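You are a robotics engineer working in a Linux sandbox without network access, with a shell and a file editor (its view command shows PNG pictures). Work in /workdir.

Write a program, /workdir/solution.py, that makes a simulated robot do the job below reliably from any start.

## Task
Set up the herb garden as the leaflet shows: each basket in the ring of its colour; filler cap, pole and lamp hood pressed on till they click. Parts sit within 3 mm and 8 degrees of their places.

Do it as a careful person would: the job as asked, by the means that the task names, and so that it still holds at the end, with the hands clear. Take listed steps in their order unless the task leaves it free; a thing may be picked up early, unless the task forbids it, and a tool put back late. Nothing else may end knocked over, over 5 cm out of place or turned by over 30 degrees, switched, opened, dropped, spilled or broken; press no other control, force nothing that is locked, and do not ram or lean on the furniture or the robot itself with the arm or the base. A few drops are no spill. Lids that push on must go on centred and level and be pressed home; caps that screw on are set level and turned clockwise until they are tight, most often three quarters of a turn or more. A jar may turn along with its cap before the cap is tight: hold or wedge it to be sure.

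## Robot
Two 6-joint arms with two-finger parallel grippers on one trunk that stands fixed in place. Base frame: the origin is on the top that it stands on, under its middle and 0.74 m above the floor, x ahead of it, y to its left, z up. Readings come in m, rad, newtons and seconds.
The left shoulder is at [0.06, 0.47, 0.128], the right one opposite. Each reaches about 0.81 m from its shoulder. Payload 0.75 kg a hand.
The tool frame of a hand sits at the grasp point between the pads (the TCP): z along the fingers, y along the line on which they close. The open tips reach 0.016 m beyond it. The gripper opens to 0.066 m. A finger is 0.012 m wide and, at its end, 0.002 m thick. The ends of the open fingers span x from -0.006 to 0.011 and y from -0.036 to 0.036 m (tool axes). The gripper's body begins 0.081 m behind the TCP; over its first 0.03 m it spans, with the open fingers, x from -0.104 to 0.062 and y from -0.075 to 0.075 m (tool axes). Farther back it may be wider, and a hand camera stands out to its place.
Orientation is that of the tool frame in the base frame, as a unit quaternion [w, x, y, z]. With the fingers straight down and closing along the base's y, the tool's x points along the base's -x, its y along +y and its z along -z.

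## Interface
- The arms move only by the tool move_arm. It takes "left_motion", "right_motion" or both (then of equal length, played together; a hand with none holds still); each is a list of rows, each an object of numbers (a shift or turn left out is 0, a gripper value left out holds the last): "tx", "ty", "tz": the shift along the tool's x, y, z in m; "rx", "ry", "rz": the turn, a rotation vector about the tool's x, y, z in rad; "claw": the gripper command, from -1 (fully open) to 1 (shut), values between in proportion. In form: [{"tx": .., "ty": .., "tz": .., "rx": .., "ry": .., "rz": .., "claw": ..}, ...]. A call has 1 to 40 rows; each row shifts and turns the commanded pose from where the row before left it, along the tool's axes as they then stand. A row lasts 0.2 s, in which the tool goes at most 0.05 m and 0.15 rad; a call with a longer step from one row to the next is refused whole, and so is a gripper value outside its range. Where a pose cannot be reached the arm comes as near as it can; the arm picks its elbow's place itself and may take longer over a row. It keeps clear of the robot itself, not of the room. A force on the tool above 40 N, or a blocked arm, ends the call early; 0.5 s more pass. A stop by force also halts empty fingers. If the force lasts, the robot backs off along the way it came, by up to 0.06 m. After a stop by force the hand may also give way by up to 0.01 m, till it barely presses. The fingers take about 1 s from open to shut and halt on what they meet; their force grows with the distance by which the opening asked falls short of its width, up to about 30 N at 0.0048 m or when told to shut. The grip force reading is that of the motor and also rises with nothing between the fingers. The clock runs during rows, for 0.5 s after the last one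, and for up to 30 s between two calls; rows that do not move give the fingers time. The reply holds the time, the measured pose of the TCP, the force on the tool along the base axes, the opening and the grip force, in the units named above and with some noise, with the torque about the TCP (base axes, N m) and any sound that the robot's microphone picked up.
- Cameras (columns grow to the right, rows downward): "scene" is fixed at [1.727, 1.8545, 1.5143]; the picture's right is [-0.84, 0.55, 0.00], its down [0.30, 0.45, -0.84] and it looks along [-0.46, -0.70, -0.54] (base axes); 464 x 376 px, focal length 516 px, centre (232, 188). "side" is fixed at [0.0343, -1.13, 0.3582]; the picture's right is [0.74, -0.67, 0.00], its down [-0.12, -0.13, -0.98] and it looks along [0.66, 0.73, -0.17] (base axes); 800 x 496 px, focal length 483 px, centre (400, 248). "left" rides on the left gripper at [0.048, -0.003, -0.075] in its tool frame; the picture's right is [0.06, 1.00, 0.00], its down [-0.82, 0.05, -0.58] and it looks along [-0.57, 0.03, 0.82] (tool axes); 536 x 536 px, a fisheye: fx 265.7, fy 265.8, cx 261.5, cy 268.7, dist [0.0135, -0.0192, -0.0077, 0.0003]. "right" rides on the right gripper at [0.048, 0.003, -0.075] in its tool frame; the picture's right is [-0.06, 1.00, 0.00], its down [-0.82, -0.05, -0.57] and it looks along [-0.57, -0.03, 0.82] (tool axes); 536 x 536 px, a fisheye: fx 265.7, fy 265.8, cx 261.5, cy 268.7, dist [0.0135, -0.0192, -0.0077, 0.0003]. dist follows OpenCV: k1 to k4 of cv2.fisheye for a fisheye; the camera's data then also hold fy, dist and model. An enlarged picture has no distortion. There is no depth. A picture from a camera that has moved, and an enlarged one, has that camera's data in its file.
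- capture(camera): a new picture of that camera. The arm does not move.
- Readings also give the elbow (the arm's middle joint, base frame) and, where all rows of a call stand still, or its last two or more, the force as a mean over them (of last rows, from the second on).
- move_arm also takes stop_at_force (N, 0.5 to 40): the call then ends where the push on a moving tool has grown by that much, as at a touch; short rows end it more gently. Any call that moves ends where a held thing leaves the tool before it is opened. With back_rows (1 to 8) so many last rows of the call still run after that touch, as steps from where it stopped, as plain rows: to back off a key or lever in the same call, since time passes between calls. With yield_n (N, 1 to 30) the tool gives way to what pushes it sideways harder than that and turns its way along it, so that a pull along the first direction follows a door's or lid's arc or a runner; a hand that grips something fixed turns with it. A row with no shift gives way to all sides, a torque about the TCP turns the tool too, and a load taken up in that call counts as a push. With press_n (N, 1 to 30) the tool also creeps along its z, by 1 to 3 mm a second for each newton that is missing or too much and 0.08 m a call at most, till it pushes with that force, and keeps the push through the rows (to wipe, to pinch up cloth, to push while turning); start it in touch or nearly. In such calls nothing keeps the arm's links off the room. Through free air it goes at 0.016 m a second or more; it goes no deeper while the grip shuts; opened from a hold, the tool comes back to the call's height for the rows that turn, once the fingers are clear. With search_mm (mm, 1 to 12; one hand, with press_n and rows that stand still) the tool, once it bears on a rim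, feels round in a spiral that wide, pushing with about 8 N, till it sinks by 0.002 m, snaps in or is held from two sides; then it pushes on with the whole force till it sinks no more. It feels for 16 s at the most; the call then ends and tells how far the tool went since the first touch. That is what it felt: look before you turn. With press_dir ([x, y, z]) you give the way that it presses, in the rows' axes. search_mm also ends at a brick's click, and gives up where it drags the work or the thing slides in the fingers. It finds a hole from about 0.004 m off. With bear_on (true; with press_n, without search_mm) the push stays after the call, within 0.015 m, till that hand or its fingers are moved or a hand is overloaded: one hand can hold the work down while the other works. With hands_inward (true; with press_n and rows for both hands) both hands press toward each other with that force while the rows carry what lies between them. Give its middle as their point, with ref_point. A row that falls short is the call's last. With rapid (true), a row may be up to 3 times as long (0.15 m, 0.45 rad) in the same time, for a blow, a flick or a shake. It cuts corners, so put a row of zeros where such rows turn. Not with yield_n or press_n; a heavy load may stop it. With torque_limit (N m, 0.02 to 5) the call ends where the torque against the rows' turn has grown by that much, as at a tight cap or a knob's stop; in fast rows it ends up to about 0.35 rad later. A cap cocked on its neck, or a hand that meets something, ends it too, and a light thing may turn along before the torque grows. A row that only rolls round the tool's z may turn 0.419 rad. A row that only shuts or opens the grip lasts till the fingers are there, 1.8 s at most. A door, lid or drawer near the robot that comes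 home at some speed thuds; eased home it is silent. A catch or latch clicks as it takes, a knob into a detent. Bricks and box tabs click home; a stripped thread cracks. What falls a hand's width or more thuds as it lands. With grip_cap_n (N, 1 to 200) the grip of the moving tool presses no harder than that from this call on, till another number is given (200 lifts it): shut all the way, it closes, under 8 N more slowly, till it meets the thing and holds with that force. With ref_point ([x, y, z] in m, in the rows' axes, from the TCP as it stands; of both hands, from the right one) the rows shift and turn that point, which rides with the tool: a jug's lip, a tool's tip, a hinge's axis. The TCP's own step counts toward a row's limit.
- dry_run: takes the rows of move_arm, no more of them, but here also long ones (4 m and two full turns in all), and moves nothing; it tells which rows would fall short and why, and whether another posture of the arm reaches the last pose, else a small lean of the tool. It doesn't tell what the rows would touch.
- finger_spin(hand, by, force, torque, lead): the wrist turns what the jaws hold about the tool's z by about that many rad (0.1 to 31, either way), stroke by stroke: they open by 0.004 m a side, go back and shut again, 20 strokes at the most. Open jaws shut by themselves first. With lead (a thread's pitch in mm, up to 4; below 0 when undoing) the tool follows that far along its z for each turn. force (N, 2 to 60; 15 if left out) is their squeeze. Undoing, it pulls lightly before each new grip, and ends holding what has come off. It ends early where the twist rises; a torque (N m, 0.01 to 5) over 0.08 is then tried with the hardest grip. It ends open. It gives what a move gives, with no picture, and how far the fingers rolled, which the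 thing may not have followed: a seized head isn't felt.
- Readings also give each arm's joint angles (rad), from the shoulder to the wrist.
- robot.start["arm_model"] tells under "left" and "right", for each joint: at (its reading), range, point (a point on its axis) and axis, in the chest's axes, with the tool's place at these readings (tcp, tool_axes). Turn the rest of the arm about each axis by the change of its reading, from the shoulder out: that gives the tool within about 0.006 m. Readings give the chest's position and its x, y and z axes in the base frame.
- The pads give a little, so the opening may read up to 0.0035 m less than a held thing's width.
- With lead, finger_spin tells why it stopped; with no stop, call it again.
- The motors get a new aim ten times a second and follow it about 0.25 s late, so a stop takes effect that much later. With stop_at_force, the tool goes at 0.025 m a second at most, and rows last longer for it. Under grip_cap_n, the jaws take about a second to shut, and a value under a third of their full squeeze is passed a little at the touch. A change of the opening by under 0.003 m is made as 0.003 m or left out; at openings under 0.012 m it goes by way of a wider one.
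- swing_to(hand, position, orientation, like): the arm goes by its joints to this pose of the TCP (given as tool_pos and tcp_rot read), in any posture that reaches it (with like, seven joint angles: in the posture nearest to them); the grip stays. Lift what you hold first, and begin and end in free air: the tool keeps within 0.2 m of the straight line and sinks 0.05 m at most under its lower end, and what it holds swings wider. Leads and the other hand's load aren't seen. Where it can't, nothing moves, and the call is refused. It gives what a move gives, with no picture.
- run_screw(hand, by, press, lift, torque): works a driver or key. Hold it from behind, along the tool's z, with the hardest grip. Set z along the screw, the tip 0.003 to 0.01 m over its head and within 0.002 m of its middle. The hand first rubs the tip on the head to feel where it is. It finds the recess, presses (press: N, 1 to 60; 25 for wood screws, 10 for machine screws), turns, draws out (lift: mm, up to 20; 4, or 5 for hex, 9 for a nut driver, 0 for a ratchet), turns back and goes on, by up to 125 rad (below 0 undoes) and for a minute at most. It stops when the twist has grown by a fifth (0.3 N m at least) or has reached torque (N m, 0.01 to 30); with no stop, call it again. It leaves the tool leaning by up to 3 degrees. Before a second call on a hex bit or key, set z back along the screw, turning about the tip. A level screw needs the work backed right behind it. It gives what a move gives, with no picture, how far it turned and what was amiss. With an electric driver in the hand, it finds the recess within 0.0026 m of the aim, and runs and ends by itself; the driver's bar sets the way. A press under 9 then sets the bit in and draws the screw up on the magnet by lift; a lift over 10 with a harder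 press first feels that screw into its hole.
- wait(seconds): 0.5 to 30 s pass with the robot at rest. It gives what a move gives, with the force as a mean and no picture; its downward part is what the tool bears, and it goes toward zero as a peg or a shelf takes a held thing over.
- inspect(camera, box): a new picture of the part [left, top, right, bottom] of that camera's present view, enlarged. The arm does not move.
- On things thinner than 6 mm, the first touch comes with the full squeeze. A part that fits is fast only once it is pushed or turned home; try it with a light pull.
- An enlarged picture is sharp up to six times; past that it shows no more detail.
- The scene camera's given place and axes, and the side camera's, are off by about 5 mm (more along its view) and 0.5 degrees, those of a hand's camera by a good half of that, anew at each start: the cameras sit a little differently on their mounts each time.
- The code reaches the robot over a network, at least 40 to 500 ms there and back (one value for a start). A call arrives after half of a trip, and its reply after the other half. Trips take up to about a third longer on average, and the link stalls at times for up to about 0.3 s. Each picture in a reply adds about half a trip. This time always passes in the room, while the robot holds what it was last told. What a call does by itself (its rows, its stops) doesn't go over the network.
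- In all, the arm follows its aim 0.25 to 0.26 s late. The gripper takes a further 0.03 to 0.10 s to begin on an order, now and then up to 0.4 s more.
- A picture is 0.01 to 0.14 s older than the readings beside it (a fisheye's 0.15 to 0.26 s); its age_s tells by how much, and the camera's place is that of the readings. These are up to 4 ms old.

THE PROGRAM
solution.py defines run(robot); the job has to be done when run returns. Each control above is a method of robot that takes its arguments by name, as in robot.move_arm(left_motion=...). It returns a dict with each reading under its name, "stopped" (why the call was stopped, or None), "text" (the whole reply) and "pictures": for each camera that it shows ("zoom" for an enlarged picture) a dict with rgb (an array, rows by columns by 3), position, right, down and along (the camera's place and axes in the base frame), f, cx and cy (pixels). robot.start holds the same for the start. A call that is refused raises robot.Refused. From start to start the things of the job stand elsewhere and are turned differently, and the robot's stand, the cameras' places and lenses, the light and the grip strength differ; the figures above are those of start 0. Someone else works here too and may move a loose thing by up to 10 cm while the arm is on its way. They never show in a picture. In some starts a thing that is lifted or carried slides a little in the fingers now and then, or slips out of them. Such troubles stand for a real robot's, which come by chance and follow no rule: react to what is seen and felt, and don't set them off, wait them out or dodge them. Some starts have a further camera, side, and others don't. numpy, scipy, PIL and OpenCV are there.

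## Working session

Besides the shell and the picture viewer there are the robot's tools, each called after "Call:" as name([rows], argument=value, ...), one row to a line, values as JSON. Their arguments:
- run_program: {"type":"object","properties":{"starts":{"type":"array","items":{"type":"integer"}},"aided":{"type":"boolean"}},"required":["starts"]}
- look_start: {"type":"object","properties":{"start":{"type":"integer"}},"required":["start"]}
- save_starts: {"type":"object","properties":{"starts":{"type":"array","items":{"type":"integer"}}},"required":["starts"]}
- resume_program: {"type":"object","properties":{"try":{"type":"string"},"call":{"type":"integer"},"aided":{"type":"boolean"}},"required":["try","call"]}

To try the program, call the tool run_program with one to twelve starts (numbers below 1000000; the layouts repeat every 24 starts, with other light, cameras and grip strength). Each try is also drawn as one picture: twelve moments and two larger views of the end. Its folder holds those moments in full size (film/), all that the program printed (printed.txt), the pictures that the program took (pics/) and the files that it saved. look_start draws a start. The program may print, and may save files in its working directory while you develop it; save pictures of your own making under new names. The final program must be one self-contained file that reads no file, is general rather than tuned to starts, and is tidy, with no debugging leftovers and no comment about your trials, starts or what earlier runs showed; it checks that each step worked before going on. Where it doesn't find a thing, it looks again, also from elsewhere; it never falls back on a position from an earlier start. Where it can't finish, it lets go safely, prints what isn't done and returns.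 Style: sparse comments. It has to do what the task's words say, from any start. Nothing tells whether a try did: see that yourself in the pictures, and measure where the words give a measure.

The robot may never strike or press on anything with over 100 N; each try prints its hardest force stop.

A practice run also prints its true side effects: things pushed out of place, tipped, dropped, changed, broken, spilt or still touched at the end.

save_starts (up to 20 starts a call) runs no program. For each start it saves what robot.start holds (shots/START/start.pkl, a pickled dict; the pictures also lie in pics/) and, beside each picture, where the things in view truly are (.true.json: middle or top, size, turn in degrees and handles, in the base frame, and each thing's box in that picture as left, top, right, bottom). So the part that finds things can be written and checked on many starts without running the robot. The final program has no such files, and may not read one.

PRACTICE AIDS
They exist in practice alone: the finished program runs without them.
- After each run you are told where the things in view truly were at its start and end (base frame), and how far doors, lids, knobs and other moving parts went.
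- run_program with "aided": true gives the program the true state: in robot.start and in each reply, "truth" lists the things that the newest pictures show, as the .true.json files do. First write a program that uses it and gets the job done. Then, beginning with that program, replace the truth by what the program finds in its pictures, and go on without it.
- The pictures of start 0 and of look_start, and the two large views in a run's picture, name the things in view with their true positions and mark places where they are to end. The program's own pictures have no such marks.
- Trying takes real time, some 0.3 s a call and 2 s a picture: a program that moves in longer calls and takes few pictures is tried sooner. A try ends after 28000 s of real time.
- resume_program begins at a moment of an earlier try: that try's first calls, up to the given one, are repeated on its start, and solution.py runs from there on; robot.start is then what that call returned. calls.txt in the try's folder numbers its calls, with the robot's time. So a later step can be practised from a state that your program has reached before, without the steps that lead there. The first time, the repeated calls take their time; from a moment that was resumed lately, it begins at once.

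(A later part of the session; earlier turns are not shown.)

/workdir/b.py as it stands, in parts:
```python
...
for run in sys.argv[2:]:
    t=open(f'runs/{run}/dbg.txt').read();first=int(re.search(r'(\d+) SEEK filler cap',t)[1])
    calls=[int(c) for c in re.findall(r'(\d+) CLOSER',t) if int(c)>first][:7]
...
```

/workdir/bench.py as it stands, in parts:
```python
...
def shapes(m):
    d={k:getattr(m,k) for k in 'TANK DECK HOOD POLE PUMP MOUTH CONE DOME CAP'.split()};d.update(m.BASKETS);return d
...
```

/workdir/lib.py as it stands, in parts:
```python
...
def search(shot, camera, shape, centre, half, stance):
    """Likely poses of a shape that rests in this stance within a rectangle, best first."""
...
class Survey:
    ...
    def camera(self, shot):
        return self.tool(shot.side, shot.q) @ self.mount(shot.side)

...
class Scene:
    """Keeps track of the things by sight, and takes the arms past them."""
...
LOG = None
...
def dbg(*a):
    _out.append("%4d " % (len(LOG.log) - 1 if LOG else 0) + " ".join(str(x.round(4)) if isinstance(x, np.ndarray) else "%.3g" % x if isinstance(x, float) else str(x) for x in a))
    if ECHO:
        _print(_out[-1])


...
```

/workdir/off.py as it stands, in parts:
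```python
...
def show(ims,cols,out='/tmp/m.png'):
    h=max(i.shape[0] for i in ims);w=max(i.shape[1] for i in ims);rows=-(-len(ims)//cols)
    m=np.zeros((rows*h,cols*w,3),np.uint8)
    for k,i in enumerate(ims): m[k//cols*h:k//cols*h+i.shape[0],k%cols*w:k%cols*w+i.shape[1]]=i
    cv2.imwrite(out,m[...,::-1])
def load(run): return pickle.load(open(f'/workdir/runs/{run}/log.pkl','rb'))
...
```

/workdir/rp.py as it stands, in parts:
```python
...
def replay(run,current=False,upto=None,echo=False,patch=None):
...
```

```bash
cd /workdir && cat src/p7_job.py
```

```text
# ---------------------------------------------------------------- the job

LOOKOUTS = {
    ("right", "right"): [(0.36, -0.36, 0.20, 20, 5), (0.33, -0.25, 0.17, -15, 30), (0.45, -0.27, 0.16, 75, 25),
                         (0.50, -0.20, 0.19, 25, 14), (0.49, -0.30, 0.19, 5, 12)],
    ("right", "middle"): [(0.42, -0.08, 0.20, 60, 30)],
    ("left", "left"): [(0.42, 0.44, 0.25, -35, 15), (0.45, 0.57, 0.25, -35, 30), (0.38, 0.32, 0.19, 35, 25),
                       (0.50, 0.36, 0.22, 5, 15)],
    ("left", "middle"): [(0.43, 0.14, 0.23, -40, 10), (0.40, 0.24, 0.20, -70, 30), (0.48, 0.12, 0.17, -15, 25)]}
AREAS = {"right": (np.array([0.5, -0.25]), (0.2, 0.25)), "left": (np.array([0.5, 0.42]), (0.2, 0.22)),
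         "middle": (np.array([0.5, 0.1]), (0.15, 0.15))}
STEPS = ("pump", "deck", "baskets", "cones", "domes", "filler cap", "pole", "lamp hood")


class Job(Hands):
    def __init__(self, robot):
        super().__init__(robot)
        self.seats, self.undone = {}, list(STEPS)
        self.setbacks, self.dice = 0, np.random.default_rng(0)

    def find_landmark(self, arm, shots, name, shape, area):
        """Finds a large part in one of the shots, or else in further ones, and calibrates by the others."""
        centre, half = AREAS[area]
        further = (self.make_way(arm) or self.view(arm, pose) for aside in (0, -0.1, 0.1)
                   for pose in self.vantages(arm, np.r_[centre + [-0.05, aside], 0], 0.33, (0, 0.7, -0.7)))
        for first in itertools.chain(shots, further):
            thing = self.landmark(first, name, shape, centre, half)
            if thing:
                for shot in shots:
                    if shot is not first:
                        self.learn(shot, thing)
                return thing
        raise Stuck(f"the {name} is not to be seen")

    def orient_tank(self, shots):
        """Only its socket tells the tank from itself turned half round."""
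        def socket(pose):
            at = pose @ shift(SOCKET)
            fits = [self.fit(shot, MOUTH, at, MOUTH.doubt(at, 0.001), self.tank) for shot in shots]
            return sum(fit.support * fit.share for fit in fits)

        self.tank.move(max(self.tank.pose, self.tank.pose @ turn(2, PI), key=socket))

    def take_stock(self):
        left, right = self.arms["left"], self.arms["right"]
        shots = {}
        for (side, area), lookouts in LOOKOUTS.items():
            self.make_way(self.arms[side])
            shots[side, area] = [self.view(self.arms[side], posture(*at)) for at in lookouts]
        for side in SIDE:
            self.learn_fingers(shots[side, side][0])
        self.deck = self.find_landmark(right, shots["right", "right"], "deck", DECK, "right")
        self.hood = self.find_landmark(left, shots["left", "left"], "lamp hood", HOOD, "left")
        self.tank = self.find_landmark(left, shots["left", "middle"], "tank", TANK, "middle")
        self.things = [self.deck, self.hood, self.tank]
        self.learn(shots["right", "middle"][0], self.tank)
        for thing in self.things:
            thing.move(self.survey.mark(thing.mark))
        self.orient_tank(shots["left", "middle"] + shots["right", "middle"])
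        for side, arm in self.arms.items():
            self.balance(arm, shots[side, side] + shots[side, "middle"], self.tank)
        near = {"right": shots["right", "right"][2:], "left": shots["left", "left"]}

        def several(name, shape, side, count=1):
            found = self.discover(near[side], shape, *AREAS[side], shape.stances[0])[:count]
            things = [Thing(name, shape, T) for _, T in found]
            while len(things) < count:
                things.append(Thing(name, shape, flat(*AREAS[side][0], 0)))
                things[-1].lost = True
            self.things += things
            return things[0]

        self.baskets = {colour: several(colour + " basket", shape, "right") for colour, shape in BASKETS.items()}
        several("cone", CONE, "right", 5)
        several("pump", PUMP, "left")
        several("dome", DOME, "left", 5)
        self.pole = several("pole", POLE, "left")
        several("filler cap", CAP, "left")

    def footprint(self, spared):
        """Points of the table that are taken up by the other parts."""
        return np.concatenate([apply(thing.pose, thing.shape.cloud)[:, :2]
                               for thing in self.things if thing is not spared])

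    def lay_out(self):
        """The seats of all parts, and the places at which each arm reaches the tank well."""
        tank, deck = self.tank, self.deck
        mouth, aside = Thing("socket", MOUTH, shift(SOCKET), tank), (0.035, 0, 0.01)
        self.seats = dict(zip(STEPS, [
            [Seat(PUMP, tank, shift(0, 0, 0.004), 0.009, 0.001, (0, 0, 0.09))],
            [Seat(DECK, tank, shift(0, 0, 0.079), 0.009, 0.0)],
            [Seat(BASKETS[colour], deck, shift(at - 0.034 * EZ), 0.034, 0.002) for colour, at in RINGS.items()],
            [Seat(CONE, basket, shift(0, 0, 0.004), 0.04, 0.012) for basket in self.baskets.values()],
            [Seat(DOME, deck, shift(at), 0.011, 0.0005, (0, 0, 0.03)) for at in RINGS.values()],
            [Seat(CAP, deck, shift(FILLER - 0.008 * EZ), 0.008, 0.001, knob=0.022 * EZ)],
            [Seat(POLE, mouth, shift(0, 0, -0.031), 0.031, 0.002, aside, 0.162 * EZ)],
            [Seat(HOOD, self.pole, shift(0, 0, 0.137), 0.025, 0.002, aside, 0.03 * EZ)]]))
        y = self.trays = self.footprint(tank)[:, 1]
        low, high = y[y < tank.pose[1, 3]].max(), y[y > tank.pose[1, 3]].min() - 0.015
        self.stations = {"middle": flat(0.465, (low + high) / 2, 0), "right": flat(0.45, max(0.015, low + 0.09), 0),
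                         "left": flat(0.44, min(0.14, high - 0.11), 0)}
        dbg("stations", low, high)  #D

    def seek(self, thing):
        """Looks for a lost thing, standing, leaning or toppled: first nearby, then all over the table."""
        shape, last = thing.shape, np.clip(thing.centre * [1, 1, 0], [0.3, -0.55, 0], [0.62, 0.75, 0])
        stances = shape.stances + [shape.tipped(1, angle) for angle in (25, 155) if not shape.turns]
        if thing is self.garden:
            stances = [shift(0, 0, thing.pose[2, 3])]
        elif self.garden is self.deck:
            stances += [raised(T, self.deck.pose[2, 3] - TRAY / 2) for T in shape.stances]
        table = sorted(grid([0.33, 0.57], np.arange(-0.48, 0.8, 0.24), [0]), key=lambda at: norm(at - last))
        for turn_away, centre in [(0, last), (0.45, last)] + [(0, at) for at in table]:
            arm = self.arms["left" if centre[1] > 0.03 or thing is self.garden else "right"]
            self.make_way(arm)
            swings = turn_away + np.array([0, 0.9, -0.9])
            shots = [self.view(arm, pose) for pose in self.vantages(arm, centre, 0.29, swings, (15, 25, 35))]
            found = [self.agree(shots, shape, seat.pose, shape.doubt(seat.pose, 0.003, 0.005, 0.15))
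                     for seats in self.seats.values() for seat in seats if seat.shape is shape and seat.part is None]
            for stance in stances:
                if max((score for score, _ in found), default=0) < 0.88:
                    on_deck = stance[2, 3] > 0.07 and thing is not self.garden
                    area = (self.garden.pose[:2, 3], (0.15, 0.09)) if on_deck else (centre, (0.14, 0.14))
                    found += self.discover(shots, shape, *area, stance, 0.01 if thing is self.garden else 0.08)
            dbg("SEEK", thing.name, centre, len(found))  #D
            for score, pose in sorted(found, key=lambda f: -f[0] - 0.06 * (lean_of(f[1]) < 0.4))[:3]:
                if score > 0.66 and self.recognise(arm, thing, pose):
                    if thing is self.tank:
                        self.orient_tank(shots)
                    return
        raise Stuck(f"the {thing.name} is not to be seen")

    def recognise(self, arm, thing, pose):
        """Takes a closer look at what may be the lost thing; the large parts need none."""
        shape = thing.shape
        thing.move(pose)
        thing.lost = False
        if shape.size < 0.1:
            near = self.vantages(arm, thing.centre, 0.13 + shape.height, (0, 0.9, -0.9), (15, 25, 35))
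            shots = [self.view(arm, at) for at in near]
            thing.lost = True
            score, pose = self.agree(shots, shape, pose, shape.doubt(pose, 0.002, 0.002, 0.03))
            if shape in UPTURNED:
                over = pose @ UPTURNED[shape]
                twin = self.agree(shots, shape, over, shape.doubt(over, 0.002, 0.002, 0.03))
                score, pose = max((score, pose), twin, key=lambda f: f[0] + self.likelihood(shape, f[1]))
            thing.move(pose)
            thing.lost = score < 0.74
            dbg("CLOSER", score, len(shots))  #D
        dbg("CANDIDATE", thing.lost, np.r_[pose[:3, 3], lean_of(pose), yaw_of(pose)])  #D
        return not thing.lost

    def likelihood(self, shape, pose):
        """A part rests on something, and more often stands than lies. An upturned cap's plug shows but faintly."""
        low, lean = apply(pose, shape.cloud)[:, 2].min(), lean_of(pose)
        afloat = min(abs(low - 0.003), abs(low - self.garden.pose[2, 3]))
        return 0.06 * (lean < 0.6) + 0.25 * (shape is CAP and lean > 2.6) - 25 * max(0, afloat - 0.003)

    def choose(self, arm, things, seats):
        """The best way for this arm to bring a part to its seat, and its score.

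        Far seats come first. Setbacks vary the choice, so that the same thing is not tried over and over.
        """
        picks = [self.ease(arm, thing.shape, thing.steady, [thing], HOVER) for thing in things]
        picks = [pick * self.dice.uniform(0.75 ** max(self.setbacks - 1, 0), 1, pick.shape) for pick in picks]
        options = []
        for seat in seats:
            there = self.ease(arm, seat.shape, seat.loose, [seat.base, *things], seat.entry + 0.01).max(0)
            far = norm(seat.pose[:3, 3] - SHOULDER[arm.side]) - 0.6
            for thing, pick in zip(things, picks):
                if thing.shape is seat.shape:
                    score = np.minimum(pick.max(0), there) + 0.1 * (pick.max(0) + there)
                    score *= np.exp(4 * np.sign(score) * far)
                    k = score.argmax()
                    options.append((score[k], (arm, thing, k, pick[:, k].argmax(), seat)))
        dbg("  choose", arm.side, best_of(options)[0])  #D
        return best_of(options)

    def restage(self, thing, seat):
        """The best way to put a part down on the bare table for a better grip, and its score."""
        shape, arms = thing.shape, list(self.arms.values())
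        taken, margin = self.footprint(thing), max(shape.size, shape.height / 2)
        table = grid(np.arange(0.31 + margin, 0.66 - margin, 0.06), np.arange(margin - 0.58, 0.78 - margin, 0.02))
        spots = [at for at in table
                 if np.abs(self.trays - at[1]).min() > margin + 0.05 and norm(taken - at, axis=1).min() > margin + 0.03]
        spots.sort(key=lambda at: norm(at - thing.centre[:2]))
        stops = [flat(*at, -TRAY / 2 if k else -TRAY, yaw) @ stance
                 for at in spots[:30:5] for k, stance in enumerate(shape.stances) if stance[2, 2] > -0.5
                 for yaw in (np.arange(8) * PI / 4 if k or shape.turns else [0])]
        if not stops:
            return -1.0, None
        here = np.array([self.ease(arm, shape, thing.steady, [thing], HOVER) for arm in arms])
        there = np.array([self.ease(arm, shape, seat.loose, [seat.base, thing], seat.entry).max(0) for arm in arms])
        held = np.array([[self.ease(arm, shape, T, [thing], HOVER).max(0) for arm in arms] for T in stops])
        onward = np.minimum(held, there).max((1, 2))
        between = np.minimum(held[:, None], held).max((2, 3))
        onward = np.maximum(onward, np.minimum(between, onward).max(1) - 0.005)
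        score = np.minimum(here.max(1), held)
        score = np.minimum(score, onward[:, None, None]) + 0.05 * score
        stop, a, k = np.unravel_index(score.argmax(), score.shape)
        dbg("RESTAGE", thing.name, score.max(), len(stops), lean_of(stops[stop]))  #D
        stopover = Seat(shape, None, stops[stop], 0.012, 0.001)
        return score.max() - 0.002, (arms[a], thing, k, here[a, :, k].argmax(), stopover)

    def advance(self, arm, seats):
        """Brings one more part into its seat."""
        empty = [seat for seat in seats if seat.part is None]
        wanted = [seat.shape for seat in empty]
        things = [thing for thing in self.things if thing.base is None and thing.shape in wanted]
        for thing, seat in itertools.product(things, empty):
            if thing.shape is seat.shape and seat.holds(thing.pose):
                seat.part = thing
                return thing.put(seat.pose, seat.base)
        options = [self.choose(arm, things, empty)]
        if best_of(options)[0] < ROOMY:
            options.append(self.choose(self.other(arm), things, empty))
        for thing in things:
            if best_of(options)[0] < ROOMY:
                options.append(self.restage(thing, next(seat for seat in empty if seat.shape is thing.shape)))
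        score, choice = best_of(options)
        if score < 2 * USABLE:
            raise Stuck(f"there is no way to take the {things[0].name}")
        arm, thing, _, _, seat = choice
        clicks = arm.clicks
        self.carry(*choice)
        if seat.base:
            seat.part, seat.clicked = thing, arm.clicks > clicks
            if seat.knob is None:
                self.confirm(arm, seat, arm.look())

    def recover(self, arm):
        """Empties the hand and takes it clear. A load that has not slipped out is put back; either counts as lost."""
        thing = arm.load
        if thing:
            arm.rest(1.0)
            thing.lost = True
            if thing is not self.tank and arm.gap > 0.4 * arm.width:
                with contextlib.suppress(Setback):
                    arm.rise()
                    return self.place(arm, arm.home)
                arm.width = max(arm.gap, 0.004)
                with contextlib.suppress(Setback):
                    self.travel(arm, within_reach(arm.side, raised(arm.taken, HOVER)))
                    arm.glide(arm.taken, 0.03, free=False, stop_at_force=12)
            self.release(arm, thing.pose)
        elif self.room(arm, arm.pose[None], OPEN)[0] < 0.02:
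            arm.grip(opening(arm.gap))
            arm.rise()

    def carry_out(self, step, side, station):
        arm, seats = self.arms[side], self.seats[step]
        for _ in range(len(seats) + 16):
            try:
                for thing in self.things:
                    if thing.lost:
                        self.seek(thing)
                if all(seat.done for seat in seats):
                    if len(seats) > 1:
                        self.review(arm, seats)
                    return self.undone.remove(step)
                self.drag(self.stations[station], self.stations["middle"])
                if any(seat.part is None for seat in seats):
                    self.advance(arm, seats)
                else:
                    self.press(arm, seats[0])
                self.setbacks = 0
            except Setback as setback:
                self.setbacks += 1
                print(f"Trying again: {setback}.")
                dbg("SETBACK", setback)  #D
                self.clear_hands()
        raise Stuck(f"too many setbacks with the {step}")

    def review(self, arm, seats):
        """Makes sure that no part of a step has been pushed out by a later one."""
        self.make_way(arm)
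        for pose in self.vantages(arm, self.deck.centre, 0.24):
            shot = self.view(arm, pose)
            for seat in seats:
                self.confirm(arm, seat, shot)

    def last_look(self, arm):
        """Checks the parts that have clicked; they are not pulled off again."""
        doubtful = list(STEPS[5:])
        for pose in self.vantages(arm, self.pole.centre, 0.26, (-0.6, 0, -1.0), (35, 25)):
            if doubtful:
                shot = self.view(arm, pose)
                doubtful = [step for step in doubtful if not self.sits(shot, self.seats[step][0])]
        for step in doubtful:
            print(f"The {step} has clicked, but the camera cannot confirm that it sits right.")

    def clear_hands(self):
        for arm in self.arms.values():
            with contextlib.suppress(Setback, arm.robot.Refused):
                self.recover(arm)

    def work(self):
        self.take_stock()
        for thing in self.things:
            if thing.lost:
                self.seek(thing)
        self.lay_out()
        self.carry_out("pump", "left", "middle")
        for step in STEPS[1:4]:
            self.carry_out(step, "right", "right")
        for step in STEPS[4:]:
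            self.carry_out(step, "left", "left")
        self.last_look(self.arms["left"])
        print("The herb garden is set up; filler cap, pole and lamp hood have clicked.")


def best_of(options):
    return max(options, key=lambda option: option[0])


def run(robot):
    job = Job(robot)
    try:
        job.work()
    except Exception as trouble:
        print(f"Stopped: {trouble}. Not done: {', '.join(job.undone) or 'the last check'}.")
        dbg("STOPPED", trouble, _tb.format_exc())  #D
        job.clear_hands()
    for arm in job.arms.values():
        with contextlib.suppress(Setback, robot.Refused):
            job.park(arm)
```

```bash
cd /workdir && ls runs | tail -8 && cat pv.py && for s in 61 64 66; do echo "== $s"; cat runs/022_start$s/printed.txt | tail -14; done
```

```text
021_start63
021_start64
022_start60
022_start61
022_start63
022_start64
022_start65
022_start66
import off,sys
from off import np,cv2
L=off.load(sys.argv[1]);ims=[]
for n in map(int,sys.argv[2:]):
    while L[n][0]!='capture': n-=1
    p=list(L[n][2]['pictures'].values())[0];im=cv2.imdecode(p['rgb'],1)[::-1,::-1].copy()
    im=cv2.resize(im[110:430,108:428],(480,480),interpolation=cv2.INTER_CUBIC);cv2.putText(im,str(n),(4,20),0,.7,(255,255,0),2);ims.append(im)
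off.show(ims,4)
== 61
Trying again: the tank is not where it was.
Trying again: the pump has slipped.
Trying again: the blue basket has slipped.
Trying again: the red basket has slipped.
Trying again: the red basket is not where it was.
Trying again: the blue basket is not between the fingers.
Trying again: the blue basket lies badly in the fingers.
Trying again: the filler cap has slipped.
Stopped: the filler cap is not to be seen. Not done: filler cap, pole, lamp hood.
cpu 422 calls 1432
== 64
Trying again: the pump has slipped.
Trying again: the blue basket has slipped.
Trying again: the red basket has slipped.
Trying again: the filler cap has slipped.
Trying again: the pole has slipped.
Stopped: there is no way to take the pole. Not done: pole, lamp hood.
cpu 149 calls 975
== 66
Trying again: the pump has slipped.
Trying again: the blue basket has slipped.
Trying again: the red basket has slipped.
Trying again: the blue basket is not where it was.
Trying again: the filler cap has slipped.
Trying again: the pole has slipped.
Stopped: the pole is not to be seen. Not done: pole, lamp hood.
cpu 988 calls 1438
```

```bash
cd /workdir && cat build.py drops.py && cat dev.py
```

```text
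import glob,sys,re
src=''.join(open(f).read() for f in sorted(glob.glob('/workdir/src/p*.py')))
clean=''.join(l for l in src.splitlines(True) if not l.rstrip().endswith('#D'))
open('/workdir/lib.py','w').write(src+open('/workdir/dev.py').read())
if sys.argv[1:]==['final']: open('/workdir/solution.py','w').write(clean)
elif sys.argv[1:]: open('/workdir/solution.py','w').write(src+''.join(open(f).read() if f.endswith('.py') else '\n'+f+'\n' for f in sys.argv[1:]))


_grasp, _count = Hands.grasp, {}


def _faulty(self, arm, thing, k, spin=0):
    _grasp(self, arm, thing, k, spin)
    kind = thing.name.split()[-1]
    if "rng" not in _count:
        _count["rng"] = np.random.default_rng(int(abs(LOG.start["left_tool_pos"][0]) * 1e4))
    rng = _count["rng"]
    if thing is self.tank or getattr(thing, "dropped", False) or _count.get(kind, 0) >= DROPS.get(kind, 0) or rng.uniform() > CHANCE:
        return
    _count[kind] = _count.get(kind, 0) + 1
    thing.dropped = True
    h = rng.uniform(*HEIGHT)
    arm.rise(h)
    arm.glide(shift(*rng.uniform(-ASIDE, ASIDE, 2), 0) @ arm.pose)
    dbg("INJECT", thing.name, h)
    arm.grip(min(OPEN, arm.width + 0.008))
    arm.grip(0, grip_cap_n=thing.shape.squeeze)


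Hands.grasp = _faulty


# ---------------------------------------------------------------- development harness
import pickle as _pickle, os as _os, time as _time, traceback as _tb, json as _json
np.set_printoptions(linewidth=200, suppress=True, precision=4)


_out = []
LOG = None
_print = print


def dbg(*a):
    _out.append("%4d " % (len(LOG.log) - 1 if LOG else 0) + " ".join(str(x.round(4)) if isinstance(x, np.ndarray) else "%.3g" % x if isinstance(x, float) else str(x) for x in a))
    if ECHO:
        _print(_out[-1])


ECHO = False
KEPT = None


def keep(shot, fit, thing):
    if KEPT is not None:
        KEPT.append((len(LOG.log) - 1 if LOG else 0, copy.copy(shot), fit, getattr(thing, "shape", thing), getattr(thing, "name", "")))


def _strip(r):
    r = dict(r)
    if r.get("pictures"):
        r["pictures"] = {k: {a: (cv2.imencode(".png", b)[1] if a == "rgb" and b.ndim == 3 else b) for a, b in p.items()}
                         for k, p in r["pictures"].items() if k in ("left", "right", "zoom")}
    r.pop("arm_model", None)
    return r


def _dress(r):
    r = dict(r)
    if r.get("pictures"):
        r["pictures"] = {k: {a: (cv2.imdecode(b, 1) if a == "rgb" else b) for a, b in p.items()} for k, p in r["pictures"].items()}
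    return r


class EndOfLog(BaseException):
    pass


class Logged:
    """Logs every call; replays an older log first."""
        pass

    def __init__(self, robot, old=None, upto=None):
        self.live, self.old = robot, (old or [])[:None if upto is None else upto + 1]
        if robot is not None:
            self.Refused = robot.Refused
        self.log = [self.old[0] if old else ("start", {}, _strip(robot.start))]
        self.start = _dress(self.log[0][2])
        self.last = self.start

    def __getattr__(self, name):
        def call(**kw):
            n = len(self.log)
            if n < len(self.old):
                entry = self.old[n]
                if entry[0] != name:
                    print("REPLAY DIVERGED at", n, entry[0], name)
                    raise EndOfLog()
            elif self.live is None:
                raise EndOfLog()
            else:
                try:
                    entry = (name, kw, _strip(getattr(self.live, name)(**kw)))
                except self.Refused as e:
                    entry = (name, kw, str(e))
            self.log.append(entry)
            if isinstance(entry[2], str):
                dbg("REFUSED", name, entry[2])
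                raise self.Refused(entry[2])
            r = entry[2]
            extra = [l for l in r["text"].split("\n") if l.strip() and not l.startswith(("left_", "right_", "clock", "chest", "truth", "left joints allow", "right joints allow"))]
            if name not in ("capture", "inspect") and (extra or r.get("stopped")):
                dbg(name, r.get("stopped"), " | ".join(extra)[:400])
            if "clock" in r:
                self.last = r
            return _dress(r)
        return call


_main = globals().get("run")


def run(robot):
    global LOG
    LOG = Logged(robot, *((_pickle.load(open(RESUME[0], "rb")), RESUME[1]) if RESUME else ()))
    t0 = _time.process_time()
    try:
        _main(LOG)
    except Exception:
        print(_tb.format_exc()[-600:])
        dbg(_tb.format_exc())
    finally:
        print("cpu", round(_time.process_time() - t0), "calls", len(LOG.log))
        open("dbg.txt", "w").write("\n".join(_out) + "\n")
        _pickle.dump(LOG.log, open("log.pkl", "wb"))


RESUME = None
```

```bash
cd /workdir && export OMP_NUM_THREADS=1 && for s in 61 64 66; do echo "== $s"; grep -n -A400 "INJECT \(filler cap\|pole\)" runs/022_start$s/dbg.txt | grep "INJECT\|SEEK\|CLOSER\|CANDID\|found\|RESTAGE\|choose\|SETBACK\|STOPPED" | tail -22 | cut -c1-150; done; ls runs/022_start66 runs/022_start66/film
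```

```text
== 61
1094-1332   found 0.862 [0.355  0.2018 0.079 ] 88.1 0.0149
1095-1332   found 0.857 [0.4107 0.199  0.0799] 82.5 0.0161
1096-1332   found 0.9 [0.4013 0.2089 0.0902] -34.9 1.58
1097-1332 SEEK filler cap [ 0.33 -0.24  0.  ] 4
1101-1344 CLOSER 0 3
1102-1344 CANDIDATE True [0.3549 0.2022 0.109  3.1267 2.1493]
1106-1356 CLOSER 0 3
1107-1356 CANDIDATE True [0.4104 0.1994 0.1099 3.1255 2.7513]
1111-1369 CLOSER 0 3
1112-1369 CANDIDATE True [ 0.4013  0.2089  0.0902  1.5788 -0.6089]
1116-1381 SEEK filler cap [ 0.57 -0.48  0.  ] 1
1120-1393   found 0.9 [0.5491 0.1673 0.0808] 67.7 0.0178
1121-1393   found 0.9 [0.5032 0.2332 0.0847] 72.4 0.0153
1122-1393   found 0.691 [0.4566 0.0645 0.0794] 71.7 0.0228
1123-1393 SEEK filler cap [ 0.33 -0.48  0.  ] 4
1127-1405 CLOSER 0 3
1128-1405 CANDIDATE True [ 0.5495  0.1669  0.1108  3.1238 -2.6486]
1132-1417 CLOSER 0 3
1133-1417 CANDIDATE True [0.5032 0.2332 0.0847 0.0153 1.2629]
1137-1429 CLOSER 0 3
1138-1429 CANDIDATE True [0.4565 0.0651 0.1094 3.1188 2.2176]
1139-1429 STOPPED the filler cap is not to be seen Traceback (most recent call last):
== 64
808: 837 INJECT filler cap 0.041
809- 839 SETBACK the filler cap has slipped
813- 860   found 0.77 [0.4709 0.4924 0.0035] -77.2 0.1
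814- 860   found 0.799 [0.4602 0.493  0.0106] 9.65 0.97
815- 860   found 0.852 [0.4714 0.4882 0.005 ] 69.5 0.407
816- 860 SEEK filler cap [0.594  0.5565 0.    ] 4
820- 875 CLOSER 0 3
821- 875 CANDIDATE True [0.4713 0.5001 0.0325 2.7349 1.9437]
825- 888 CLOSER 0.86 3
826- 888 CANDIDATE False [ 0.4715  0.4935  0.0035  0.0418 -1.2616]
827- 888   choose left 0.00683
863- 929   choose left 0.00802
873: 942 INJECT pole 0.035
874- 944 SETBACK the pole has slipped
878- 960   found 0.807 [0.5205 0.5481 0.0374] 92.6 1.72
879- 960 SEEK pole [0.5101 0.5502 0.    ] 2
883- 972 CLOSER 0.874 3
884- 972 CANDIDATE False [0.5187 0.5492 0.036  1.709  1.601 ]
885- 972   choose left -1.89
886- 972   choose right -0.576
887- 972 RESTAGE pole -1.05 24 0
888- 972 STOPPED there is no way to take the pole Traceback (most recent call last):
== 66
1084-1338 SEEK pole [ 0.33 -0.24  0.  ] 4
1088-1350 CLOSER 0 3
1089-1350 CANDIDATE True [0.4114 0.1023 0.0984 1.6851 1.4015]
1093-1362 CLOSER 0 3
1094-1362 CANDIDATE True [ 0.3168  0.2185  0.082   1.5361 -0.0186]
1098-1375 CLOSER 0 3
1099-1375 CANDIDATE True [ 0.5626  0.2032  0.0907  1.6055 -0.3767]
1103-1387 SEEK pole [ 0.57 -0.48  0.  ] 1
1107-1399   found 0.835 [0.5287 0.2013 0.0882] -18.9 1.59
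1108-1399   found 0.746 [0.5211 0.1815 0.0878] 142 1.63
1109-1399   found 0.739 [0.4995 0.1999 0.086 ] -12.9 1.57
1110-1399   found 0.844 [0.5532 0.3152 0.0941] -105 1.63
1111-1399   found 0.78 [0.518  0.1804 0.0849] -112 1.47
1112-1399   found 0.725 [0.6037 0.3022 0.092 ] -115 1.6
1113-1399 SEEK pole [ 0.33 -0.48  0.  ] 7
1117-1411 CLOSER 0 3
1118-1411 CANDIDATE True [ 0.5532  0.3152  0.0941  1.628  -1.8403]
1122-1423 CLOSER 0 3
1123-1423 CANDIDATE True [ 0.5287  0.2013  0.0882  1.5929 -0.3298]
1127-1435 CLOSER 0 3
1128-1435 CANDIDATE True [ 0.518   0.1804  0.0849  1.4673 -1.9473]
1129-1435 STOPPED the pole is not to be seen Traceback (most recent call last):
runs/022_start66:
calls.txt
dbg.txt
film
film.png
log.pkl
pics
printed.txt
solution.py

runs/022_start66/film:
00_0s.png
01_52s.png
02_130s.png
03_206s.png
04_333s.png
05_521s.png
06_812s.png
07_1003s.png
08_1233s.png
09_1560s.png
10_1979s.png
11_2406s.png
```

```bash
cd /workdir && export OMP_NUM_THREADS=1 && for s in 61 66; do echo "== $s"; grep -A22 "INJECT \(filler cap\|pole\)" runs/022_start$s/dbg.txt | grep -v "travel\|fit " | tail -16 | cut -c1-130; done; python3 - <<'E'
import off,cv2,numpy as np
ims=[]
def pic(run,n):
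    L=off.load(run)
    while L[n][0]!='capture': n-=1
    p=list(L[n][2]['pictures'].values())[0];im=cv2.imdecode(p['rgb'],1)[::-1,::-1].copy()
    im=cv2.resize(im[60:480,58:478],(480,480),interpolation=cv2.INTER_CUBIC);cv2.putText(im,run[-2:]+':'+str(n),(4,20),0,.7,(255,255,0),2);return im
import re
for run,what in (('022_start61','filler cap'),('022_start64','pole'),('022_start66','pole')):
    t=open(f'runs/{run}/dbg.txt').read()
    n=int(re.search(r'(\d+) SEEK '+what,t).group(1))
    L=off.load(run); caps=[i for i in range(n+1) if L[i][0]=='capture'][-3:]
    del L
    ims+=[pic(run,c) for c in caps]
off.show(ims,3)
E
```

```text
== 61
1048 INJECT filler cap 0.042
1050 SETBACK the filler cap has slipped
1070   found 0.707 [ 0.5948  0.5315 -0.0024] 68.8 0.0443
1070   found 0.782 [0.5953 0.5323 0.0269] -141 3.12
1070   found 0.698 [0.6028 0.5436 0.0149] -127 1.54
1070   found 0.673 [0.5987 0.5241 0.0081] 107 0.903
1070   found 0.737 [0.5917 0.5299 0.    ] 36.8 0.389
1070 SEEK filler cap [0.62   0.5103 0.    ] 6
1076 CLOSER 0 1
1076 CANDIDATE True [0.6003 0.5373 0.0278 2.7526 0.7742]
1080 CLOSER 0 1
1080 CANDIDATE True [ 0.5953  0.5323  0.0269  3.1222 -2.4695]
1084 CLOSER 0 1
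1084 CANDIDATE True [0.5957 0.5325 0.0276 3.0973 0.4161]
== 66
 985 carry left filler cap [0.5864 0.5233 0.013 ] 0.969 grip 10 to [0.5468 0.1683 0.071 ]
 990    trim [0.6642 0.3992 0.2499] -3.34
 993   at grasp [ -0.7  -1.4   1.4   3.2   5.2 -18.4] -1.62
 993    trim [-0.2427  1.366  -0.574 ] -1.62
--
1042 INJECT pole 0.0396
1044 SETBACK the pole has slipped
1060   found 0.754 [0.5936 0.2967 0.0779] 0.971 1.5
1060   found 0.674 [0.581  0.2856 0.096 ] -87.7 1.65
1060   found 0.67 [0.5909 0.325  0.0854] -98.6 1.51
1060 SEEK pole [0.526 0.516 0.   ] 4
1072 CLOSER 0.529 3
1072 CANDIDATE True [0.5967 0.2953 0.0799 1.4866 0.0288]
1084 CLOSER 0 3
1084 CANDIDATE True [ 0.581   0.2856  0.096   1.6455 -1.531 ]
1096 CLOSER 0 3
```

View /tmp/m.png

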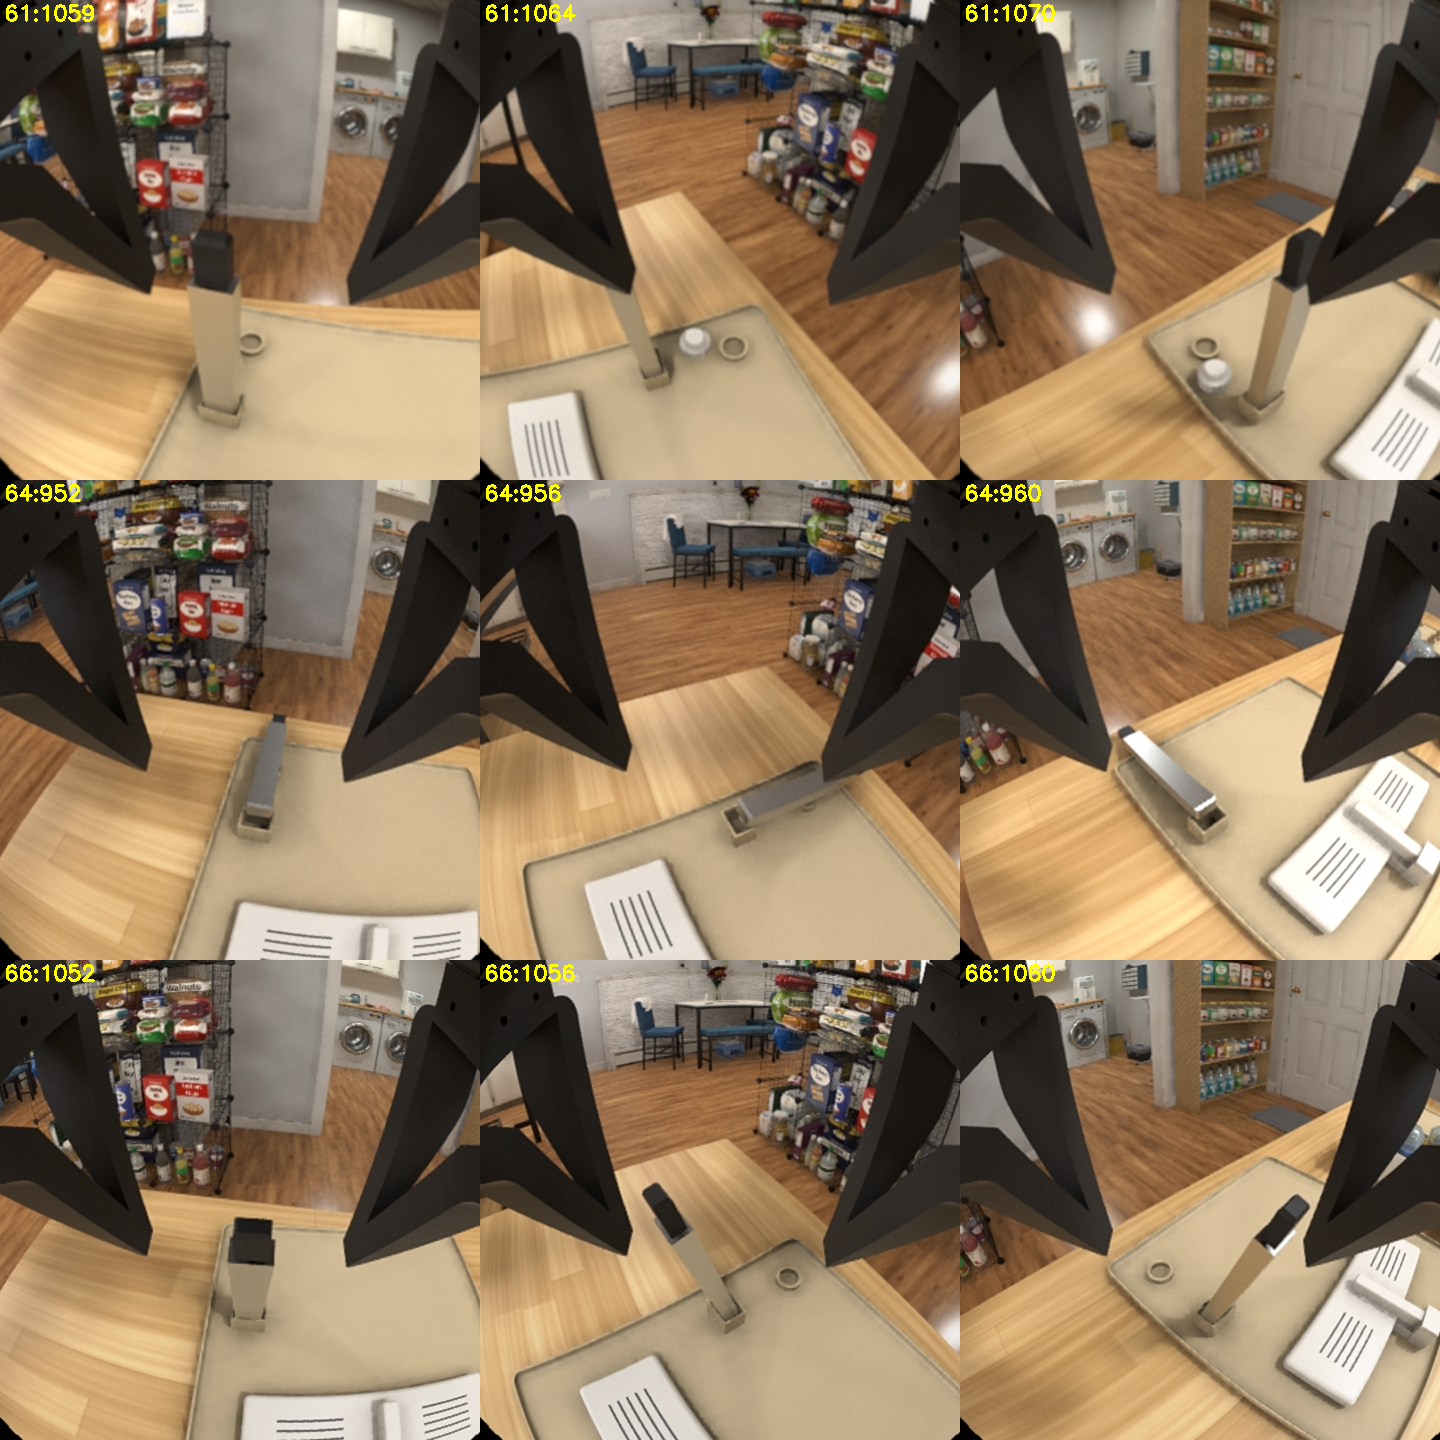

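```bash
cd /workdir && cat rp.py grab.py capt.py b3.py b5.py | head -120; sed -n 1,60p off.py
```

```text
"""python3 rp.py RUN [calls or name filter] : replays a run with its own (or -lib: the current) code and draws fits"""
import sys,os,types,pickle,glob
sys.path.insert(0,'/workdir')
import off
from off import np
def replay(run,current=False,upto=None,echo=False,patch=None):
    d=f'/workdir/runs/{run}';n=run.split('_')[0]
    src='/workdir/lib.py' if current else (d+'/solution.py' if os.path.exists(d+'/solution.py') else f'/workdir/old/{n}.py')
    m=types.ModuleType('m');exec(compile(open(src).read(),src,'exec'),m.__dict__)
    m.KEPT=[];m.ECHO=echo;m.LOG=m.Logged(None,pickle.load(open(d+'/log.pkl','rb')),upto)
    if patch: patch(m)
    job=m.Job(m.LOG)
    try: job.work()
    except m.EndOfLog: pass
    except Exception as e: print('ended:',repr(e))
    return m,job
if __name__=='__main__':
    a=sys.argv[2:];cur='-lib' in a;a=[x for x in a if x!='-lib']
    calls=[int(x) for x in a if x.isdigit()];names=[x for x in a if not x.isdigit()]
    m,job=replay(sys.argv[1],cur,max(calls) if calls else None)
    K=[k for k in m.KEPT if (not calls or k[0] in calls) and (not names or any(x in k[4] for x in names))]
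    off.kept(K,4 if len(K)<=12 else 6,440 if len(K)<=12 else 300,gamma=.75)
"""grab.py OUT RUN:call,call ... : saves the shots, pose and scene of the agree() calls made at those calls (last one of each)"""
import rp,sys,pickle,numpy as np,bench
out={}
for arg in sys.argv[2:]:
    run,calls=arg.split(':');calls=[int(c) for c in calls.split(',')]
    def patch(m):
        m.KEPT=None;m.print=lambda *a:None;old=m.Scene.agree;names={id(v):k for k,v in bench.shapes(m).items()}
        def agree(self,shots,shape,pose,cov):
            r=old(self,shots,shape,pose,cov);n=len(m.LOG.log)-1
            if n in calls:
                out[run,n]=(run,n,(r[0],pose),[(dict(s.__dict__,blockers=[],rgb=s.rgb.astype(np.float16)),self.survey.camera(s)) for s in shots],[(t.name,t.pose,t.shape.hulls) for t in self.things if not t.lost],names[id(shape)])
            return r
        m.Scene.agree=agree
    rp.replay(run,upto=max(calls)+1,patch=patch)
pickle.dump(list(out.values()),open(sys.argv[1],'wb'))
import pickle,types,sys,lib,off
from lib import *
import glob
O=sum([pickle.load(open(f,'rb')) for f in sorted(glob.glob('/tmp/cap?.pkl'))],[])
def scene(o):
    sc=Scene.__new__(Scene);sc.survey=types.SimpleNamespace(camera=lambda s:s.cam);shots=[]
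    for d,cam in o[3]:
        s=Shot.__new__(Shot);s.__dict__.update(d);s.rgb=s.rgb.astype(np.float32);s.cam=cam;shots.append(s)
    sc.things=[Thing(n,types.SimpleNamespace(hulls=h,size=.14),T) for n,T,h in o[4]]
    return sc,shots
if __name__=='__main__':
  for o in O:
    sc,shots=scene(o);P=o[2][1];s=''
    for T in (P,P@shift(0,0,.030)@turn(1,PI)):
        r,Q=sc.agree(shots,CAP,T,CAP.doubt(T,.002,.002,.03))
        s+=' | %.2f lean %3d low %.4f %s'%(r,np.degrees(lean_of(Q)),apply(Q,CAP.cloud)[:,2].min(),[round(float(sc.fit(x,CAP,Q,CAP.doubt(Q,.001)).support),2) for x in shots])
    print(o[0],o[1],s)
"""b3.py RUN ... : at the end of a run's log, plans on with the current grips and stances (no motion)"""
import rp,sys,lib,bench,numpy as np,time,re
for run in sys.argv[1:]:
    def patch(m): m.KEPT=None;m.print=lambda *a:None
    m,job=rp.replay(run,patch=patch)
    for k,S in bench.shapes(m).items():
        N=bench.shapes(lib)[k];S.grips,S.widths,S.stances=N.grips,N.widths,N.stances
    class Got(Exception): pass
    def carry(arm,thing,k,spin,seat):
        print('  carry',arm.side,thing.name,'lean %d'%np.degrees(m.lean_of(thing.pose)),thing.centre.round(3),'grip',k,'->',seat.pose[:3,3].round(3),'lean %d'%np.degrees(m.lean_of(seat.pose)),[l[5:60] for l in m._out[-3:]])
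        if seat.base: seat.part=thing
        P=seat.pose
        if abs(m.lean_of(P)-m.PI/2)<.01 and 'basket' in thing.name: P=m.flat(P[0,3],P[1,3],0,np.arctan2(P[1,2],P[0,2]))@thing.shape.stances[1];P=m.raised(P,-.002)
        thing.put(P,seat.base);raise Got
    job.carry=carry;seats=job.seats[job.undone[0]];print(run,job.undone[0])
    for i in range(7):
        if all(s.done for s in seats): break
        try: job.advance(job.arms['right'],seats)
        except Got: pass
        except m.Stuck as e: print('  ',e,m._out[-3:]);break
"""b5.py RUN:call : upturns the cap found at that call and plans on with the current grips (no motion)"""
import rp,sys,lib,bench,numpy as np
run,call=sys.argv[1].split(':')
def patch(m): m.KEPT=None;m.print=lambda *a:None
m,job=rp.replay(run,upto=int(call),patch=patch)
m.Thing.steady=lib.Thing.steady
for k,S in bench.shapes(m).items():
    N=bench.shapes(lib)[k];S.grips,S.widths,S.stances=N.grips,N.widths,N.stances
cap=next(t for t in job.things if t.shape is m.CAP);cap.move(cap.pose@lib.UPTURNED[lib.CAP])
class Got(Exception): pass
def carry(arm,thing,k,spin,seat):
    print('  carry',arm.side,'lean %d'%np.degrees(m.lean_of(thing.pose)),thing.centre.round(3),'grip',k,'->',seat.pose[:3,3].round(3),'lean %d'%np.degrees(m.lean_of(seat.pose)),[l[5:60] for l in m._out[-1:]])
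    if seat.base: seat.part=thing
    thing.put(seat.pose,seat.base);raise Got
job.carry=carry;seats=job.seats['filler cap']
for i in range(4):
    if seats[0].part: break
    try: job.advance(job.arms['left'],seats)
    except Got: pass
    except m.Stuck as e: print('  ',e,m._out[-3:]);break
from lib import *
import pickle,json,glob
from PIL import Image
np.set_printoptions(linewidth=200,suppress=True)
def show(ims,cols,out='/tmp/m.png'):
    h=max(i.shape[0] for i in ims);w=max(i.shape[1] for i in ims);rows=-(-len(ims)//cols)
    m=np.zeros((rows*h,cols*w,3),np.uint8)
    for k,i in enumerate(ims): m[k//cols*h:k//cols*h+i.shape[0],k%cols*w:k%cols*w+i.shape[1]]=i
    cv2.imwrite(out,m[...,::-1])
def load(run): return pickle.load(open(f'/workdir/runs/{run}/log.pkl','rb'))
def rpose(r,h):
    q=r[h+'_tcp_rot'];T=shift(r[h+'_tool_pos']);T[:3,:3]=Rotation.from_quat([*q[1:],q[0]]).as_matrix();return T
def mounts(s):
    st=pickle.load(open(f'/workdir/shots/{s%24}/start.pkl','rb'))
    return {h:inv(rpose(st,h))@Shot(st['pictures'][h]).read for h in SIDE}
def mkshot(pic,h,sv,gap=.066):
    s=Shot(pic);s.side=h;s.q=backward(h,s.read@inv(sv.mounts[h]));s.gap=gap
    s.blockers=[apply(inv(sv.mount(h)),f) for f in finger_solids(gap)];return s
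def pic(path):
    c=json.load(open(path+'.json'));c={k:np.array(v) if isinstance(v,list) else v for k,v in c.items()};c['rgb']=np.array(Image.open(path+'.png').convert('RGB'));return c
def draw(sh,T,e,scale=1,im=None,col=(255,0,255),all=False,gamma=1):
    if im is None: im=cv2.resize((255*(np.clip(sh.rgb,0,255)/255)**gamma).astype(np.uint8),None,fx=scale,fy=scale,interpolation=cv2.INTER_CUBIC)
    if callable(e): e=e(inv(T)[:3,3])
    P=apply(T,e[:,0] if e.ndim==3 else e)
    if not all: P=P[sh.shows(P)]
    for u in sh.pixels(P)*scale:
        if abs(u).max()<5000: cv2.circle(im,(int(u[0]*16-8),int(u[1]*16-8)),14,col,-1,cv2.LINE_AA,4)
    return im
def rect(sh,T,w,h,res,step=.01,gamma=1):
    "plane z=0 of T (camera frame)"
    A,B=np.meshgrid(np.arange(-w/2,w/2,res)+res/2,np.arange(h/2,-h/2,-res)-res/2)
    im=(255*(np.clip(sh.sample(sh.pixels(apply(T,np.stack([A,B,0*A],-1)))),0,255)/255)**gamma).astype(np.uint8)
    H,W=im.shape[:2]
    for k in range(-40,41):
        if not step: break
        x=int(round(W/2+k*step/res));y=int(round(H/2+k*step/res));col=(255,0,0) if k%5==0 else (0,255,255)
        if 0<=x<W: im[::6,x]=col
        if 0<=y<H: im[y,::6]=col
    return im
def logshots(run,sv=None):
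    L=pickle.load(open(f'/workdir/runs/{run}/log.pkl','rb'))
    def dress(p): return {a:(cv2.imdecode(b,1) if a=='rgb' else b) for a,b in p.items()}
    st=dict(L[0][2]);st['pictures']={k:dress(p) for k,p in st['pictures'].items()}
    if sv is None: sv=Survey({h:mount_of(st,h) for h in SIDE})
    class R: start=st
    arms={h:Arm(R,h,sv) for h in SIDE};out=[]
    for n,(name,kw,r) in enumerate(L):
        if isinstance(r,str): continue
        if 'clock' in r:
            for a in arms.values(): a.hear(r)
        if name in('capture','inspect'):
            h=kw['camera'];s=Shot(dress(r['pictures'][h if name=='capture' else 'zoom']));a=arms[h]
            s.side,s.q,s.gap,s.n,s.truth=h,a.q,a.gap,n,r.get('truth');s.other=arms['left' if h=='right' else 'right'].q
            out.append(s)
    return sv,out
def fing(s,sv): return s.behind([apply(inv(sv.mount(s.side)),f) for f in finger_solids(s.gap)])
def crop(sh,T,model,size=536,pad=20,span=3,gamma=1):
    "enlarged view of a fit: green ok, red off by >1px, blue no edge; picture turned upright"
    e=model(inv(T)[:3,3]);e=e[sh.shows(apply(T,e[:,0]))]
    if len(e)==0: return np.zeros((size,size,3),np.uint8)
```

```bash
cd /workdir && export OMP_NUM_THREADS=1 && python3 build.py && cat > g2.py <<'E'
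"""g2.py OUT RUN:call : saves the shots of the seek at that call, the scene and the lost thing's last pose"""
import rp,sys,pickle,numpy as np,bench
out=[]
for arg in sys.argv[2:]:
    run,call=arg.split(':');call=int(call)
    def patch(m):
        m.KEPT=None;m.print=lambda *a:None;old=m.Scene.discover;names={id(v):k for k,v in bench.shapes(m).items()}
        def discover(self,shots,shape,*a):
            n=len(m.LOG.log)-1
            if n==call:
                out.append((run,n,(0,self.arms['left'].home.pose),[(dict(s.__dict__,blockers=[],rgb=s.rgb.astype(np.float16)),self.survey.camera(s)) for s in shots],[(t.name,t.pose,t.shape.hulls) for t in self.things if not t.lost],names[id(shape)]))
                raise m.EndOfLog
            return old(self,shots,shape,*a)
        m.Scene.discover=discover
    rp.replay(run,upto=call+1,patch=patch)
pickle.dump(out,open(sys.argv[1],'wb'))
E
(timeout 550 python3 g2.py /tmp/s66.pkl 022_start66:1060 &  timeout 550 python3 g2.py /tmp/s61.pkl 022_start61:1070; wait); ls -la /tmp/s6?.pkl
```

```text
-rw-r--r-- 1 agent agent 18975916 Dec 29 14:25 /tmp/s61.pkl
-rw-r--r-- 1 agent agent 18975923 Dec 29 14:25 /tmp/s66.pkl
```

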